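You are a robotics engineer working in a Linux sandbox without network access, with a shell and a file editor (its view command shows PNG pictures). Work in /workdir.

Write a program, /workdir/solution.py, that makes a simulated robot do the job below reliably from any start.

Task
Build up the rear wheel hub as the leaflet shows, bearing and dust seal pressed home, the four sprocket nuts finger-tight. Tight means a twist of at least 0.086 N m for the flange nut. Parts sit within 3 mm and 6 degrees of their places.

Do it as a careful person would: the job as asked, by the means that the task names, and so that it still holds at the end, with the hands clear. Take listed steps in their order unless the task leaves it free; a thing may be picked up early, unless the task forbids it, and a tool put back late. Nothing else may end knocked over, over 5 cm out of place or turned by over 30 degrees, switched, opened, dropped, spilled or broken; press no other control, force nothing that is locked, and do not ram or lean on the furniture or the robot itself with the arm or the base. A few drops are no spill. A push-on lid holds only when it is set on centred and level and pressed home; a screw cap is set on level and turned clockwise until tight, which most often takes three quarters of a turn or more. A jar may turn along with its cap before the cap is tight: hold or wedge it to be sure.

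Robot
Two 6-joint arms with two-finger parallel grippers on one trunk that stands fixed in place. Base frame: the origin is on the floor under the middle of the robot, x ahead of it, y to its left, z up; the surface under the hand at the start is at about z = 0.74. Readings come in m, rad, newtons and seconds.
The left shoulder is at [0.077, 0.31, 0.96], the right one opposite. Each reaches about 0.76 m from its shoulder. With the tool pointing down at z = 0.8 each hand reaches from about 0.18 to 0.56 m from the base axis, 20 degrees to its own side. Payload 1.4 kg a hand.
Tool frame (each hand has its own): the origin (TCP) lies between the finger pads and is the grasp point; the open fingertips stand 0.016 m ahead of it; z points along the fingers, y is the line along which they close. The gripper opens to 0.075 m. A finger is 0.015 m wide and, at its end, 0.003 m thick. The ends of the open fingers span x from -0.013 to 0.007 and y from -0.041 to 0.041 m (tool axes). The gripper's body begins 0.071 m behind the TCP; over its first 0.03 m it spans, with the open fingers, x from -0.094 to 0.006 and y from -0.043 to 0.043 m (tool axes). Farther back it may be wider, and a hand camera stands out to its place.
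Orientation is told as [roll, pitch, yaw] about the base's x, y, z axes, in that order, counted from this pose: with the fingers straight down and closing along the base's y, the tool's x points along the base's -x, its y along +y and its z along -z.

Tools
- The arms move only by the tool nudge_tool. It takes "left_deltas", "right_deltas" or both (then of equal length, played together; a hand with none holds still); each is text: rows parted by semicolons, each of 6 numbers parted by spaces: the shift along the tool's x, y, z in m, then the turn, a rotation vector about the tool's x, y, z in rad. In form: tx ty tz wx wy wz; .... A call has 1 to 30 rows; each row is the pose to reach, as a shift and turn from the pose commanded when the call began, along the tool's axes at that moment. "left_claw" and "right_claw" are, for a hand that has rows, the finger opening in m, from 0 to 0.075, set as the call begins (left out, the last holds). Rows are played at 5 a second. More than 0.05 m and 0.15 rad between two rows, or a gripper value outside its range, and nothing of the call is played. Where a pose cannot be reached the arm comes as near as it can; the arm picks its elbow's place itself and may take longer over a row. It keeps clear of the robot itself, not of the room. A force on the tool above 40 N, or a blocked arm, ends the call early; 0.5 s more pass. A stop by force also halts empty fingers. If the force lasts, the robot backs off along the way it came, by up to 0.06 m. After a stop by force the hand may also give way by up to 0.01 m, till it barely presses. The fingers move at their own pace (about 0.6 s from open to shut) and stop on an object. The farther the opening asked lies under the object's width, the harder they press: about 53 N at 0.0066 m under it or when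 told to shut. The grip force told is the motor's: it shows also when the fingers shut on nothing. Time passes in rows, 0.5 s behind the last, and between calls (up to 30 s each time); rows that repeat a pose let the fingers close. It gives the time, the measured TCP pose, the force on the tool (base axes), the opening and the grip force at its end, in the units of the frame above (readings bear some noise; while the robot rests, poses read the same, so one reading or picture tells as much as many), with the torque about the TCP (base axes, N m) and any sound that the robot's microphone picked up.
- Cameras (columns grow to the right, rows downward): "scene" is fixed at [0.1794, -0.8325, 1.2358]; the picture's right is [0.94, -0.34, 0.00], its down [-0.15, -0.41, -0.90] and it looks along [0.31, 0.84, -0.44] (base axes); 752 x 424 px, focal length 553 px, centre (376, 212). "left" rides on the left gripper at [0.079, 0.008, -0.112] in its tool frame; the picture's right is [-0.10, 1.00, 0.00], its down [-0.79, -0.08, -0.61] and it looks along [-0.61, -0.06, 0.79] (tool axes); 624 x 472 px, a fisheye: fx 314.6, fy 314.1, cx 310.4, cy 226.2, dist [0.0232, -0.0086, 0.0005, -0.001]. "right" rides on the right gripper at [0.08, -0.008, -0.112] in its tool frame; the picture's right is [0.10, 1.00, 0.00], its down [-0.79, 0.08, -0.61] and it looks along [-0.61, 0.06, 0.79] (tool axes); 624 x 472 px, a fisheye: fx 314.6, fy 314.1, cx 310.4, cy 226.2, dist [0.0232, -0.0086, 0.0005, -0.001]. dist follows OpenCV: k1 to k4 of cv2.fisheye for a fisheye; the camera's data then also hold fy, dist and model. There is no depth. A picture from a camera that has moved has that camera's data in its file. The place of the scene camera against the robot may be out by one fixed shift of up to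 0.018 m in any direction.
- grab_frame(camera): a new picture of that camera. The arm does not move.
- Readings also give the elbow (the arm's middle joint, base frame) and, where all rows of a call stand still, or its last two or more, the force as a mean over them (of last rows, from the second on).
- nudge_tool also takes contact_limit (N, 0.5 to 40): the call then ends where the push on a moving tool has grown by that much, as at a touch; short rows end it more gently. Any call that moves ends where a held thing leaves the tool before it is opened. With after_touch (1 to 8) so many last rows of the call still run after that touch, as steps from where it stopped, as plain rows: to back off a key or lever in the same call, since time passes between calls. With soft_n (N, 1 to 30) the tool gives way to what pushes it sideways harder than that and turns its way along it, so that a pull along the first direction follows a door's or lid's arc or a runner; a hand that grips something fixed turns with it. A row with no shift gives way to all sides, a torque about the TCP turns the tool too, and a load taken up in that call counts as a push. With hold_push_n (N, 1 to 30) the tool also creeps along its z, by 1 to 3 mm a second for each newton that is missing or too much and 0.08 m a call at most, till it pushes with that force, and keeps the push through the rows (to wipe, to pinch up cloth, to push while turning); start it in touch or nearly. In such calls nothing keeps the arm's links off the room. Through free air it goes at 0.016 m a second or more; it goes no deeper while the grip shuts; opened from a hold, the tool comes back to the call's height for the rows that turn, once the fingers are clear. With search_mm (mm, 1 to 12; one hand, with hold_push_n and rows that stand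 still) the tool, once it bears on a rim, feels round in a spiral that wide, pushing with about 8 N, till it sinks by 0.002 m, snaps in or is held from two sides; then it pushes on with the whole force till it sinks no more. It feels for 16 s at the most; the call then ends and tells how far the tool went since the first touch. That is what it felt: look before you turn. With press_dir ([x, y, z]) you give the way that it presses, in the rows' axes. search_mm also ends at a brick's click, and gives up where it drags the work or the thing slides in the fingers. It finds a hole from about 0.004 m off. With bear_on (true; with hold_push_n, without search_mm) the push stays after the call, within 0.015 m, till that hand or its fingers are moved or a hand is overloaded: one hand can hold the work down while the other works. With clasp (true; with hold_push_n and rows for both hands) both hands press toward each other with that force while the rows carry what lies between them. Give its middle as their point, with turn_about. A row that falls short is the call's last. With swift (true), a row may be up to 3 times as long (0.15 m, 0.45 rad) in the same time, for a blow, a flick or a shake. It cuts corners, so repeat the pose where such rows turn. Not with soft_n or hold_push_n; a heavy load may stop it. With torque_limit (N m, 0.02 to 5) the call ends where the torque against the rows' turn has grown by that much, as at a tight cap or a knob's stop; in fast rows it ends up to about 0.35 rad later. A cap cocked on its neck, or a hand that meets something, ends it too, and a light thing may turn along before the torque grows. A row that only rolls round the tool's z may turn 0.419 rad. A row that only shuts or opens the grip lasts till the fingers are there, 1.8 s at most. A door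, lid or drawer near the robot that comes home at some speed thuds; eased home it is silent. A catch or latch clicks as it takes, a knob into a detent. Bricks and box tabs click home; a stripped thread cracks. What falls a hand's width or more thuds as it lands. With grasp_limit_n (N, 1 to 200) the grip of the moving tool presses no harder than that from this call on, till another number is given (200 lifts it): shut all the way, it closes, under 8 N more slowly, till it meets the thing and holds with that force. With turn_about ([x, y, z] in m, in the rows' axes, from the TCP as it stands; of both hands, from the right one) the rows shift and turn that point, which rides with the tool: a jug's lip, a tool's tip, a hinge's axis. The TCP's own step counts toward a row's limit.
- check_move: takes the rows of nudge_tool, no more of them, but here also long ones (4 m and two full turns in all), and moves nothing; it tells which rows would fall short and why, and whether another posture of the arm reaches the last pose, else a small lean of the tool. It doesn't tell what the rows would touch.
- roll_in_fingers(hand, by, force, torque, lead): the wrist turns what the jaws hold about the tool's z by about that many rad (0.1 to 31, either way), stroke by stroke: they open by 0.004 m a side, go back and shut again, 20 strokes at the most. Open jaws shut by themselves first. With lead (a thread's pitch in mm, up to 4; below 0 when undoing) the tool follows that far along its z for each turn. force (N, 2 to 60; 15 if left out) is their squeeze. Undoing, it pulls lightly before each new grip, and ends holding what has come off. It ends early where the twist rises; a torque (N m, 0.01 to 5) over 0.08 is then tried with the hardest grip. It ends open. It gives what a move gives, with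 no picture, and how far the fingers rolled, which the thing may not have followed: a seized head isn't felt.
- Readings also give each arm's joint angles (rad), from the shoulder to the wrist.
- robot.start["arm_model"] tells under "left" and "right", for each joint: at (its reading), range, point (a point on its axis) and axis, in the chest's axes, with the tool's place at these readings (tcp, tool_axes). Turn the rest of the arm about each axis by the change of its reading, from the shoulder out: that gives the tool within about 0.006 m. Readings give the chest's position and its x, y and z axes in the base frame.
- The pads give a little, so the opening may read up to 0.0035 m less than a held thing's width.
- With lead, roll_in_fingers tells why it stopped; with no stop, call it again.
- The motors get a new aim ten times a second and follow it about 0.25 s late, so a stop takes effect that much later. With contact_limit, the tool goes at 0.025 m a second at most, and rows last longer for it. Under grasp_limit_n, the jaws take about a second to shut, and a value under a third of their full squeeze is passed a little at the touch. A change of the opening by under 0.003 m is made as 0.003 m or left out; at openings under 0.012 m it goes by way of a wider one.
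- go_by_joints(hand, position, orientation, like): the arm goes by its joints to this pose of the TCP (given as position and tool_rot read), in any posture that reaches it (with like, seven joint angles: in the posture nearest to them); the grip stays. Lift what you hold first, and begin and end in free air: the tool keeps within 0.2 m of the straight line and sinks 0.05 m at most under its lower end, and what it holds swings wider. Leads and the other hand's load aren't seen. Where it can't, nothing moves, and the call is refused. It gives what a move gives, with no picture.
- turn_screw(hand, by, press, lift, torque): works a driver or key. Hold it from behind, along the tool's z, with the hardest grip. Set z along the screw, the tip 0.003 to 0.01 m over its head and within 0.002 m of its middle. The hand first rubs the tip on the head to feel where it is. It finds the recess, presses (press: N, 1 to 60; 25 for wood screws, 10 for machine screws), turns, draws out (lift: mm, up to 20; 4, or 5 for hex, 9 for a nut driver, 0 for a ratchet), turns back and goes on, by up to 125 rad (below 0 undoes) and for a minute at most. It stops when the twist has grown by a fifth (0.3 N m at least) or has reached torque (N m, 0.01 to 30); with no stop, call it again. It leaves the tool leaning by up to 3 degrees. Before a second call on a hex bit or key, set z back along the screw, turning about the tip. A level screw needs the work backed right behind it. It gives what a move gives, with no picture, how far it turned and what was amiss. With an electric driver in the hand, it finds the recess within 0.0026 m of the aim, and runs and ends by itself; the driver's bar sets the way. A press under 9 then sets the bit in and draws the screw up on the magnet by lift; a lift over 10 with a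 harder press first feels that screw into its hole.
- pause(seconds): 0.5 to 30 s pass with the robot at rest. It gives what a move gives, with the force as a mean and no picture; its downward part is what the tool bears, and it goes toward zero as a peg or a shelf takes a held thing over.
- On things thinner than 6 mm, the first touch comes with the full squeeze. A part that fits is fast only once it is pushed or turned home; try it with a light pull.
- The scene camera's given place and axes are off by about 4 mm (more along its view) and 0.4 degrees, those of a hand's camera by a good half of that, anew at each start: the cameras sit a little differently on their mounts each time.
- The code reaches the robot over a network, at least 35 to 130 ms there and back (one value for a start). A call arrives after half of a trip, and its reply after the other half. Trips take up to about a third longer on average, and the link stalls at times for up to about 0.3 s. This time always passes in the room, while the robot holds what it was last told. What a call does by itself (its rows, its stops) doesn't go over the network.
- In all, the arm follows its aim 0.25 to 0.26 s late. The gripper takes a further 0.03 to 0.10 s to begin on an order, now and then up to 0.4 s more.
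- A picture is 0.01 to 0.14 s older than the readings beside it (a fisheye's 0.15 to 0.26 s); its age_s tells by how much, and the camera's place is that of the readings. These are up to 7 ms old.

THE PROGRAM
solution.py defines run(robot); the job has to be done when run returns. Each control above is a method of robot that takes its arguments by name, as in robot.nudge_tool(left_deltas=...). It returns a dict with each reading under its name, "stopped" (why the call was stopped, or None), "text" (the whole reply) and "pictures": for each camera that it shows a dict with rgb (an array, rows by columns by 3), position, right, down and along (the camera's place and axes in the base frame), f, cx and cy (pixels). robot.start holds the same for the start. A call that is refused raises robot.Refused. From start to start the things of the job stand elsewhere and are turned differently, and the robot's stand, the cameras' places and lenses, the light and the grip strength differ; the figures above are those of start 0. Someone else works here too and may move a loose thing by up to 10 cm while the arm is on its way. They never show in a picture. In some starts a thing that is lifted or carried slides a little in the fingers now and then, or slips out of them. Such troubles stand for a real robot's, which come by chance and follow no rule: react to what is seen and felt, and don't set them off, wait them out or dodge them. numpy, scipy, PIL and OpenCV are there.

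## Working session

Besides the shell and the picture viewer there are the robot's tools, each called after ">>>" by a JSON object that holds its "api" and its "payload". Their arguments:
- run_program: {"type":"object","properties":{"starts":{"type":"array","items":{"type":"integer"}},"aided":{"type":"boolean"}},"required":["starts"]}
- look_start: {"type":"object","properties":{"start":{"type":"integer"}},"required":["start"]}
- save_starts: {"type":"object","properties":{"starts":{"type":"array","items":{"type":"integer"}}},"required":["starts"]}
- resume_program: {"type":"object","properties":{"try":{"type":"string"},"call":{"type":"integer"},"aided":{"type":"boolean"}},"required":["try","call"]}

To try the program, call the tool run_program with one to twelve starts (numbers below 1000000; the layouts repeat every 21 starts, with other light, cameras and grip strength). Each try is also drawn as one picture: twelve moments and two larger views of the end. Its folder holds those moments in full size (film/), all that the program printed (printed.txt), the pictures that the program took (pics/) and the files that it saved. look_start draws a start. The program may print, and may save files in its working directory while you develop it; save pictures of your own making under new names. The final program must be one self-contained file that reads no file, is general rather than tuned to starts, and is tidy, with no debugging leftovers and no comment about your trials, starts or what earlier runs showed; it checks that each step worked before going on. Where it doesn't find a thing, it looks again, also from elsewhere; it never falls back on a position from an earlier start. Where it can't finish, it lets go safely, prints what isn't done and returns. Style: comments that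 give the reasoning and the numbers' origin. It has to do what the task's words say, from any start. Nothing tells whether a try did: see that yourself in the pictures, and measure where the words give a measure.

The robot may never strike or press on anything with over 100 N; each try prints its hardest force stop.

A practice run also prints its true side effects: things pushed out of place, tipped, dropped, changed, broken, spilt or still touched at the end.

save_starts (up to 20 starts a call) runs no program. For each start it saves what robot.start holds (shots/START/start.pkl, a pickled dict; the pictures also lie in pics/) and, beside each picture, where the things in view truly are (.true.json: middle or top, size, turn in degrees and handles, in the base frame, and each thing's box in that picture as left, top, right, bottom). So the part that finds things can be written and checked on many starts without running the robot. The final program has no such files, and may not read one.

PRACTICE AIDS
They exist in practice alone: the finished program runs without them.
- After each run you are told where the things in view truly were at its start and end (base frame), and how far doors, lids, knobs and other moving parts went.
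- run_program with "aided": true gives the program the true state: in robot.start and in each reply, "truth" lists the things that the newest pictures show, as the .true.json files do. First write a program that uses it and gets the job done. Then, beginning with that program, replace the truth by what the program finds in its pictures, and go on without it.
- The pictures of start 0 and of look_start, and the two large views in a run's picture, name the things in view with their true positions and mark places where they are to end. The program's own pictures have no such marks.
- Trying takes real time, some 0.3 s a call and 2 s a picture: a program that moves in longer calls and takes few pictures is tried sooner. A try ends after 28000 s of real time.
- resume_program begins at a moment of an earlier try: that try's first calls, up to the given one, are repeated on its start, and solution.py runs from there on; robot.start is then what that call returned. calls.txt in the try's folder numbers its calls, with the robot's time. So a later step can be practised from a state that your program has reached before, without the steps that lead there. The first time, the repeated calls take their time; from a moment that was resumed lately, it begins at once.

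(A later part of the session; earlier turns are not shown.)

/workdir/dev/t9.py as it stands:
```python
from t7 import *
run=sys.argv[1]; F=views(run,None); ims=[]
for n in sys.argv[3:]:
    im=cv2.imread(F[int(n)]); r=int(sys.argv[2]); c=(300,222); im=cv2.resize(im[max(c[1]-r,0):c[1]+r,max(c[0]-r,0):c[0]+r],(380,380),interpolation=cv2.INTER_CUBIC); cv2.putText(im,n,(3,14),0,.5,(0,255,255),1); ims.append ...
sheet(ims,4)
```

View /workdir/v/m.png

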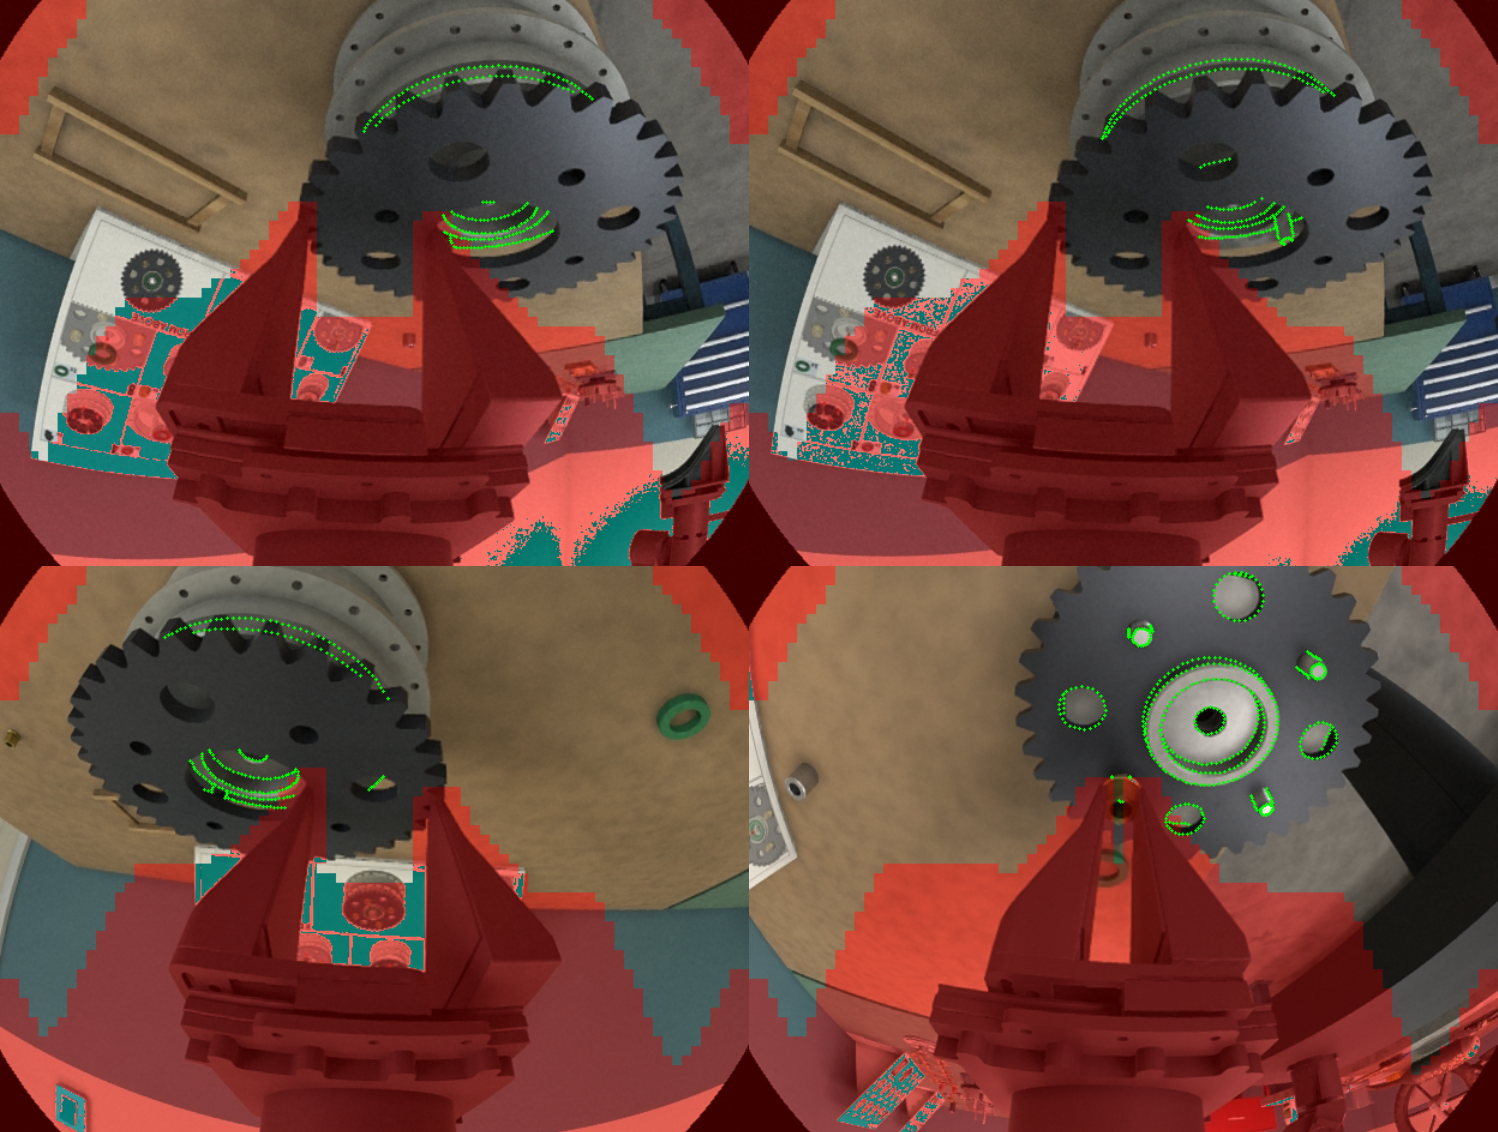

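```bash
cd /workdir; awk '/CHECKPOINT 12/{f=1} f' runs/033_start4/log.txt | grep -v " lag " | sed -n '6,75p' | cut -c1-130 | awk '!/stroke/ || NR<30 || NR%4==0'; cd dev; python t9.py 033_start4 60 685 689 691 693 714 721 728 735 2>&1 | tail -1
```

```text
#685 t1269 grip w15.0 m 0.67 off [1.1 0.9 1.2 0.4 -0.1 -5.6]
#689 t1278 gauge [1.5 1.0 55.2 -0.5 2.1 -1.5] m 0.68 0.61 w15.0 TRUE-est [-0.3 0.1 2.1] h13
#691 t1281 gauge [-1.7 0.2 44.4 0.2 0.5 -1.8] m 0.70 0.62 w14.8 TRUE-est [0.1 -0.3 2.1] h12
#693 t1283 gauge [-0.1 -0.7 45.1 0.3 -0.2 -0.8] m 0.68 0.60 w14.8 TRUE-est [0.3 -0.2 2.5] h12
#695 t1285 gauge [0.2 -0.4 45.2 -0.1 0.0 -0.1] m 0.69 0.59 w14.8 TRUE-est [0.3 -0.5 2.2] h12
#698 t1288 gauge [-0.5 0.2 38.3 0.3 0.1 0.0] m 0.76 0.59 w14.8 TRUE-est [0.2 -0.7 2.3] h12
#699 t1292   said: stopped in row 14 (right hand): the torque grew by the amount asked; the commanded pose is now the measured one
#714 t1310 height nut 8.3 tilt 0.5 m 0.78 TRUE-est [1.0 1.3 -1.1] h12
#714 t1310 stroke 0 0.008333 [1.0 -1.1 -0.8 0.1 0.2 -0.8]
#716 t1320 stroke 1 0.007916 [0.9 -0.4 -0.3 0.0 0.2 -0.1]
#718 t1330 stroke 2 0.007499 [1.1 -1.0 -0.0 0.2 0.1 -0.1]
#721 t1340 height nut 7.6 tilt 0.5 m 0.84 TRUE-est [0.8 1.1 -1.3] h12
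#721 t1340 stroke 3 0.007598 [-0.2 -0.6 -1.4 -0.1 0.5 0.1]
#723 t1351 stroke 4 0.007181 [1.6 -0.7 -0.8 0.2 0.1 -0.0]
#725 t1361 stroke 5 0.006765 [0.0 -0.2 -1.0 0.2 0.1 -0.1]
#728 t1372 height nut 6.1 tilt 1.3 m 0.88 TRUE-est [-0.1 0.7 -0.8] h12
#728 t1372 stroke 6 0.006133 [-0.4 0.8 0.3 0.2 0.4 0.2]
#730 t1384 stroke 7 0.005716 [0.7 0.1 -0.4 -0.1 0.2 -0.0]
#732 t1394 stroke 8 0.0053 [0.4 -0.4 -0.4 0.1 0.3 -0.1]
#735 t1404 height nut 4.6 tilt 0.8 m 0.85 TRUE-est [0.6 0.5 -0.4] h12
#735 t1404 stroke 9 0.004638 [2.4 -2.6 0.3 0.0 0.1 0.5]
#737 t1415 stroke 10 0.004221 [1.4 -0.1 -0.3 0.0 0.1 -0.2]
#739 t1426 stroke 11 0.003804 [0.6 -0.0 -0.1 0.0 0.0 -0.2]
#742 t1436 height nut 3.7 tilt 0.9 m 0.86 TRUE-est [0.7 0.8 -1.4] h12
#742 t1436 stroke 12 0.003733 [2.1 -0.9 -0.1 0.0 -0.0 0.2]
#744 t1447 stroke 13 0.003316 [1.5 -0.4 -0.6 0.1 0.1 -0.3]
#746 t1458 stroke 14 0.002899 [1.4 -0.9 -0.4 0.1 0.3 -0.3]
#749 t1468 height nut 1.9 tilt 1.2 m 0.84 TRUE-est [0.5 0.1 -0.6] h12
#749 t1468 stroke 15 0.001917 [1.2 -1.1 0.6 0.4 -0.1 0.0]
#754 t1495   said: stopped in row 19 (right hand): the torque grew by the amount asked; the commanded pose is now the measured one
#762 t1502 height nut 1.7 tilt 1.3 m 0.84 TRUE-est [0.3 0.8 -0.9] h12
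#762 t1502 >> Setback: the nut doesn't run down
#763 t1504 ferry nut left lean 0.77 cost 1.23 [370.4 -81.4] -> [380.0 -0.0]
#768 t1516 sight nut m 0.70 moved [3.2 -1.4 -0.1 0.0 0.0 -0.8] z -0.1
#772 t1521 sight nut m 0.57 moved [-0.5 0.2 -0.1 0.0 0.0 -1.4] z -0.1
#772 t1521 miss [-0.1 0.7 -1.2 0.1 -0.2 -1.6]
#774 t1523 grip w12.1 m 0.51 off [-1.3 0.7 -0.9 0.2 -0.1 -0.7]
#783 t1538 fetch nut right lean 0.00 cost 0.14 [381.4 -4.0] -> [409.3 -120.9]
#788 t1550 sight nut m 0.79 moved [-1.9 3.4 0.2 0.0 0.0 -1.5] z 0.2
#792 t1554 miss [-0.1 0.4 0.7 -0.1 0.1 1.2]
#794 t1556 grip w14.6 m 0.72 off [1.3 0.8 1.4 0.1 -0.0 -5.7]
#798 t1563 gauge [0.0 0.5 55.5 -1.4 0.9 -1.2] m 0.69 0.61 w14.6 TRUE-est [-0.4 1.0 0.7] h13
#800 t1565 gauge [0.0 -0.3 47.9 0.5 -0.3 0.3] m 0.78 0.60 w14.6 TRUE-est [0.1 -0.1 0.6] h13
#803 t1569 gauge [-0.4 -0.1 41.3 0.4 -0.4 0.3] m 0.82 0.60 w14.6 TRUE-est [-0.7 -0.2 1.1] h12
#806 t1573 gauge [-0.4 -0.1 41.5 0.5 -0.3 0.2] m 0.82 0.61 w14.6 TRUE-est [-0.6 -0.1 1.0] h12
#809 t1577 gauge [-0.4 -0.1 41.6 0.4 -0.6 0.2] m 0.85 0.61 w14.6 TRUE-est [-0.6 -0.1 0.9] h12
#811 t1580 gauge [-0.5 -0.6 44.7 0.1 -0.3 -0.6] m 0.88 0.59 w14.6 TRUE-est [0.1 0.3 0.8] h13
#813 t1582 gauge [-1.9 1.0 43.3 0.1 1.2 0.4] m 0.84 0.60 w14.6 TRUE-est [0.4 0.7 1.2] h12
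#815 t1584 gauge [1.0 0.3 45.1 -0.1 -0.9 -0.3] m 0.80 0.59 w14.6 TRUE-est [-0.5 0.4 -14.6] h12
#817 t1586 gauge [-0.7 0.9 45.5 -0.1 1.0 0.2] m 0.76 0.58 w14.6 TRUE-est [0.4 0.8 0.8] h13
#819 t1589 gauge [-0.8 -0.7 46.5 0.0 0.6 0.1] m 0.83 0.59 w14.6 TRUE-est [0.5 0.2 0.9] h12
#822 t1592 gauge [-1.0 -0.7 41.7 0.3 0.2 0.6] m 0.82 0.60 w14.6 TRUE-est [0.4 0.8 0.8] h12
#825 t1596 gauge [-1.0 -0.7 41.9 0.4 0.2 1.2] m 0.83 0.60 w14.6 TRUE-est [0.5 0.8 0.7] h12
#828 t1600 gauge [-1.0 -0.7 41.7 0.3 0.1 0.6] m 0.84 0.61 w14.6 TRUE-est [0.4 0.8 0.9] h12
#830 t1603 gauge [-0.1 0.0 45.0 -0.1 0.2 0.1] m 0.83 0.59 w14.6 TRUE-est [0.5 0.8 0.6] h13
#833 t1606 gauge [-0.3 0.1 41.6 -0.0 0.1 0.2] m 0.85 0.61 w14.6 TRUE-est [-0.5 0.7 0.9] h12
#836 t1610 gauge [-0.2 0.1 41.5 -0.2 0.1 -0.3] m 0.83 0.61 w14.6 TRUE-est [-0.5 0.7 1.0] h12
#839 t1614 gauge [0.2 -0.0 41.5 0.0 -0.1 -0.5] m 0.84 0.61 w14.6 TRUE-est [0.1 0.2 1.1] h12
#841 t1617 gauge [-0.0 -0.7 44.4 -0.0 0.2 0.3] m 0.82 0.60 w14.6 TRUE-est [-0.3 0.3 1.0] h12
#843 t1619 gauge [-0.2 -0.1 44.8 0.1 0.3 -1.2] m 0.81 0.59 w14.6 TRUE-est [0.4 0.0 0.7] h12
#846 t1622 gauge [-0.3 -0.2 41.7 0.3 0.2 -0.8] m 0.82 0.61 w14.6 TRUE-est [0.4 -0.1 0.8] h12
#849 t1626 gauge [-0.2 -0.2 41.5 0.1 -0.2 -0.6] m 0.83 0.60 w14.6 TRUE-est [0.2 -0.1 1.0] h12
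#852 t1631 gauge [-0.5 -0.1 41.6 0.0 -0.1 -1.1] m 0.84 0.60 w14.6 TRUE-est [-0.4 0.2 0.8] h12
#852 t1631 >> Setback: the nut doesn't go in
#863 t1648 fetch nut right lean 0.00 cost 0.12 [398.7 -300.4] -> [409.5 -120.9]
#871 t1656 miss [-0.5 0.6 1.8 -0.1 -0.1 0.2]
#873 t1659 miss [0.4 0.3 1.4 0.2 -0.3 0.4]
#875 t1661 grip w12.2 m 0.79 off [-0.0 0.1 1.4 0.2 -0.1 -1.4]
```

```bash
cd /workdir; ls; ls src dev; wc src/*
```

```text
__pycache__
an1.py
crop.py
dev
mont.py
pics
runs
shots
solution.py
src
src_old
start0
v
dev:
base.py
benches.pkl
cal.py
cal_arm.py
cal_arm2.py
cal_arm3.py
cal_car.py
cal_dam.py
cal_fing.py
cal_hub.py
cfg.txt
col.py
dims.py
dry.py
e2.py
e3.py
e4.py
e5.py
ed.py
far.py
log.py
mk.sh
mkbench.py
off.py
plotlay.py
t20.py
t3.py
t4.py
t5.py
t6.py
t7.py
t8.py
t9.py
t_col.py
t_det.py
t_det2.py
x1.py
x10.py
x11.py
x12.py
x13.py
x14.py
x2.py
x3.py
x4.py
x5.py
x6.py
x7.py
x8.py
x9.py
xlib.py
xman.py
xnut.py
y1.py
y2.py

src:
a_geometry.py
b_shapes.py
c_view.py
d_arm.py
e_bench.py
f_hand.py
g_job.py
   93   342  2586 src/a_geometry.py
  159  1108  7229 src/b_shapes.py
  173  1288 10413 src/c_view.py
  196  1325 10950 src/d_arm.py
  267  2036 15661 src/e_bench.py
  232  1496 12336 src/f_hand.py
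  503  3189 27552 src/g_job.py
 1623 10784 86727 total
```

```bash
cd /workdir; cat src/a_*.py src/b_*.py
```

```text
"""Builds up the rear wheel hub as its leaflet shows."""
import collections
import functools
import itertools

import cv2
import numpy as np
from scipy.spatial.transform import Rotation

MM = 1e-3
DEG = np.pi / 180
TABLE = 0.74                     # height of the bench; the arms are calibrated against it
UP = np.array([0.0, 0.0, 1.0])
DOWNWARD = np.diag([-1.0, 1.0, -1.0])    # the tool's axes at roll = pitch = yaw = 0


# ---------------------------------------------------------------- poses (4 x 4 matrices)

def rigid(rotation, position=(0, 0, 0)):
    pose = np.eye(4)
    pose[:3, :3], pose[:3, 3] = rotation, position
    return pose


def shift(x=0.0, y=0.0, z=0.0):
    return rigid(np.eye(3), (x, y, z))


def turn(x=0.0, y=0.0, z=0.0):
    return rigid(Rotation.from_rotvec([x, y, z]).as_matrix())


def upright(position, yaw=0.0):
    return shift(*position) @ turn(z=yaw)


def tool_pose(position, yaw, lean=0.0):
    """The fingers point down, swung forward by `lean` toward the heading `yaw`."""
    return upright(position, yaw) @ turn(y=-lean) @ rigid(DOWNWARD)


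def inverse(pose):
    return np.linalg.inv(pose)


def apply(pose, points):
    """Maps points by a pose, or a list of points by each of a stack of poses."""
    return np.asarray(points) @ np.swapaxes(pose[..., :3, :3], -1, -2) + (pose[:3, 3] if pose.ndim == 2 else pose[..., None, :3, 3])


def moved(pose, step):
    """The pose shifted by step[:3] and turned about its own origin by step[3:], in outer axes."""
    return rigid(turn(*step[3:])[:3, :3] @ pose[:3, :3], pose[:3, 3] + step[:3])


def offset(start, end):
    """The step with which `moved` takes start to end; also for stacks of poses."""
    rotation = end[..., :3, :3] @ np.swapaxes(start[..., :3, :3], -1, -2)
    return np.concatenate([end[..., :3, 3] - start[..., :3, 3], Rotation.from_matrix(rotation).as_rotvec()], -1)


def heading(vector):
    return np.arctan2(vector[..., 1], vector[..., 0])


def yaw_of(pose):
    return heading(pose[..., :3, 0])


def levelled(pose, z):
    return upright((*pose[:2, 3], z), yaw_of(pose))


def tilt_of(pose):
    return np.arccos(np.clip(pose[2, 2], -1, 1))


def wrapped(angle, period=2 * np.pi):
    return (angle + period / 2) % period - period / 2


def length(vector):
    return np.linalg.norm(vector, axis=-1)


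def dot(first, second):
    return (first * second).sum(axis=-1)


def spread(across, up, tilt, yaw):
    """Standard deviations of a pose, from millimetres and degrees."""
    return np.array([across * MM, across * MM, up * MM, tilt * DEG, tilt * DEG, yaw * DEG])


# ---------------------------------------------------------------- shapes
# Dimensions are in millimetres, measured on the parts; z counts from a part's foot.

def arc(radius, z, start=0.0, end=2 * np.pi, at=(0, 0)):
    """Points about 2 mm apart on a level arc, each with the step to the next one."""
    count = max(int(abs(end - start) * max(radius / 2, 3.5)), 2)
    angle = start + (end - start) * (np.arange(count) + 0.5) / count
    cos, sin, pace = np.cos(angle), np.sin(angle), radius * (end - start) / count
    return np.c_[at[0] + radius * cos, at[1] + radius * sin, np.full(count, z), -sin * pace, cos * pace, 0 * cos]


def line(start, end):
    start, run = np.array(start, float), np.subtract(end, start)
    count = max(int(length(run) / 1.5), 2)
    return np.c_[start + run * (np.arange(count)[:, None] + 0.5) / count, np.tile(run / count, (count, 1))]


def mirrored(*edges):
    edges = np.vstack(edges)
    return np.vstack([edges, edges * [1, -1, 1, 1, -1, 1]])


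def repeated(times, *edges):
    edges = np.vstack(edges).reshape(-1, 3)
    return np.vstack([apply(turn(z=2 * np.pi * k / times), edges).reshape(-1, 6) for k in range(times)])


def within(value, low, high):
    # The margin keeps an edge from being hidden by the faces that meet in it.
    return (value > low + 0.25) & (value < high - 0.25)


def rings(x, y, z, *sections):
    """Whether points lie in any of the rings (inner radius, outer radius, bottom, top)."""
    radius = np.hypot(x, y)
    return np.any([within(radius, a, b) & within(z, c, d) for a, b, c, d in sections], axis=0)


def folded(x, y):
    """Maps a shape with the symmetry of a square onto its first eighth."""
    return np.maximum(abs(x), abs(y)), np.minimum(abs(x), abs(y))


class Shape:
    """Sharp edges, upright cylinders (x, y, radius, bottom, top) and a test for `inside`."""

    def __init__(self, edges, solid, barrels=()):
        self.edges, self.solid, self.barrels = np.vstack(edges) * MM, solid, barrels
        self.radius = length(self.edges[:, :2]).max()
        self.height = self.edges[:, 2].max()

    def contains(self, points):
        return self.solid(*np.moveaxis(points / MM, -1, 0))

    def outline(self, eye):
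        """The sharp edges and, as seen from `eye`, the flanks of the cylinders."""
        edges = [self.edges]
        for x, y, radius, low, high in self.barrels:
            toward = eye[:2] / MM - (x, y)
            half = np.arccos(min(radius / length(toward), 1))
            for angle in heading(toward) + np.array([-half, half]):
                foot = x + radius * np.cos(angle), y + radius * np.sin(angle)
                edges.append(line((*foot, low), (*foot, high)) * MM)
        return np.vstack(edges)


def fingers(opening):
    """Both fingers in the tool's frame: wedges with a straight front and a slanting back."""
    half = opening / MM / 2
    corners = [(6, half + 2.9, 16), (6, half + 7.64, -10.7), (6, half + 15.2, -29)]
    edges = mirrored(line(*corners[:2]), line(*corners[1:]), line((-6.45, half, 16), (-37.3, half + 1.33, -19)),
                     line((4, half, 16), (-5.5, half, 16)), line((6, half + 0.5, 16), (6, half + 2, 16)))
    return Shape([edges], lambda x, y, z: np.zeros(x.shape, bool))


def hand(opening):
    """The fingers and the rail above them, a little oversize, as something that hides other things."""
    def solid(x, y, z):
        rise, out = 16 - z, abs(y) - opening / MM / 2
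        thick = np.maximum(3.9 + 0.18 * rise, -2.4 + 0.42 * rise)
        finger = (rise > -0.7) & (x < 6.8) & (x > -7.5 - 0.95 * rise) & (out > -0.7) & (out < thick)
        return finger | ((rise > 56) & (x < 7) & (abs(y) < 65))
    return Shape([line((0, 0, -60), (0, 0, 16))], solid)


def hub_solid(x, y, z):
    rib = (folded(x, y)[1] < 2.35) & rings(x, y, z, (19, 60, 0, 59.1))
    return rib | rings(x, y, z, (56.3, 60.5, 0, 62), (10, 60, 0, 37.8), (57, 72, 46.5, 50.3), (57, 72, 4, 8),
                       (18.9, 24, 0, 61.5), (10, 24, 0, 49.7))


HUB = Shape([arc(72, 50.3), arc(72, 46.5), arc(60.5, 62), arc(56.3, 62), arc(56.3, 37.8),
             arc(24, 61.5), arc(18.9, 61.5), arc(18.9, 49.7), arc(10, 49.7),
             repeated(4, mirrored(line((27, 2.6, 59.1), (54, 2.6, 59.1))))], hub_solid)

STUD = 45 / np.sqrt(2)
STUDS = [(STUD, STUD), (-STUD, STUD), (-STUD, -STUD), (STUD, -STUD)]


def carrier_solid(x, y, z):
    stud = rings(abs(x) - STUD, abs(y) - STUD, z, (-1, 4, 19, 40))
    return stud | rings(x, y, z, (5.9, 58, 18, 23.8), (20.1, 25.8, 19, 36.6), (5.9, 25, 19, 29.1))


CARRIER = Shape([arc(57.9, 23.8), arc(57.9, 18), arc(25.8, 36.6), arc(20.1, 36.6), arc(20.1, 29.1), arc(5.9, 29.1),
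                 repeated(4, arc(2.9, 41, at=STUDS[0]))], carrier_solid, [(*at, 3.95, 24.5, 39.5) for at in STUDS])


def sprocket_solid(x, y, z):
    x, y = folded(x, y)
    return rings(x, y, z, (26.4, 71, 0, 6)) & (np.hypot(x - 50, y) > 9.1) & (np.hypot(x - STUD, y - STUD) > 4.6)


SPROCKET = Shape([edge for z in (0, 6) for edge in (
    arc(26.4, z), repeated(4, arc(4.4, z, at=STUDS[0]), arc(8.9, z, at=(50, 0))))], sprocket_solid)

# The carrier with the sprocket on it, whose holes show the turn when nuts hide the studs.
CROWN = Shape([CARRIER.edges / MM, arc(26.4, 30.3), repeated(4, arc(8.9, 30.3, at=(50, 0)))],
              lambda x, y, z: carrier_solid(x, y, z) | sprocket_solid(x, y, z - 24.3), CARRIER.barrels)


POCKET = 37.5                    # from the hub's axis to the middle of a damper in its pocket


def damper_shape():
    """Two lobes on a thin bridge, curved about the axis of the hub that they fit; x runs through the slot."""
    inner, outer, slot, end, top = 24.7, 55.3, 4.55, 2.85, 22
    span = {r: (np.arcsin(slot / r), np.pi / 4 - np.arcsin(end / r)) for r in (inner, outer)}
    corner = lambda r, k, z: (r * np.cos(span[r][k]), r * np.sin(span[r][k]), z)
    edges = [line(corner(inner, 0, top), corner(outer, 0, top))]
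    for z in (0, top):
        edges += [arc(inner, z, *span[inner]), arc(outer, z, *span[outer]), line(corner(inner, 1, z), corner(outer, 1, z))]
    edges += [line(corner(r, k, 3), corner(r, k, top)) for r in span for k in (0, 1)]

    def solid(x, y, z):
        x = x + POCKET
        return rings(x, y, z, (inner, outer, 0, top)) & ((x - abs(y)) / np.sqrt(2) > end + 0.3) & ((abs(y) > slot + 0.3) | (z < 2))
    return Shape([mirrored(*edges) - [POCKET, 0, 0, 0, 0, 0]], solid)


def bush(inner, outer, top, *marks):
    """A plain ring; `marks` are the radii of further circles on its top."""
    return Shape([arc(r, z) for r in (inner, outer) for z in (0, top)] + [arc(r, top) for r in marks],
                 lambda x, y, z: rings(x, y, z, (inner, outer, 0, top)), [(0, 0, outer, 0, top)])


def nut_solid(x, y, z):
    flat = np.hypot(x, y) * np.cos(wrapped(np.arctan2(y, x), np.pi / 3))
    return ((flat < 6.25) & rings(x, y, z, (4.1, 9, 0, 12))) | rings(x, y, z, (4.1, 8.6, 0, 1.2))


DAMPER = damper_shape()
TUBE = bush(5.85, 9.45, 33.6)
BEARING = bush(5.85, 18.3, 12, 8.95, 15.25)
SEAL = bush(11.85, 19.7, 6.5)
COLLAR = bush(5.95, 11.2, 22)
NUT = Shape([arc(4.1, 12), arc(8.6, 0.5), repeated(6, line((6.5, -3, 12), (6.5, 3, 12)), line((6.5, 3.75, 3), (6.5, 3.75, 11)))], nut_solid)
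```

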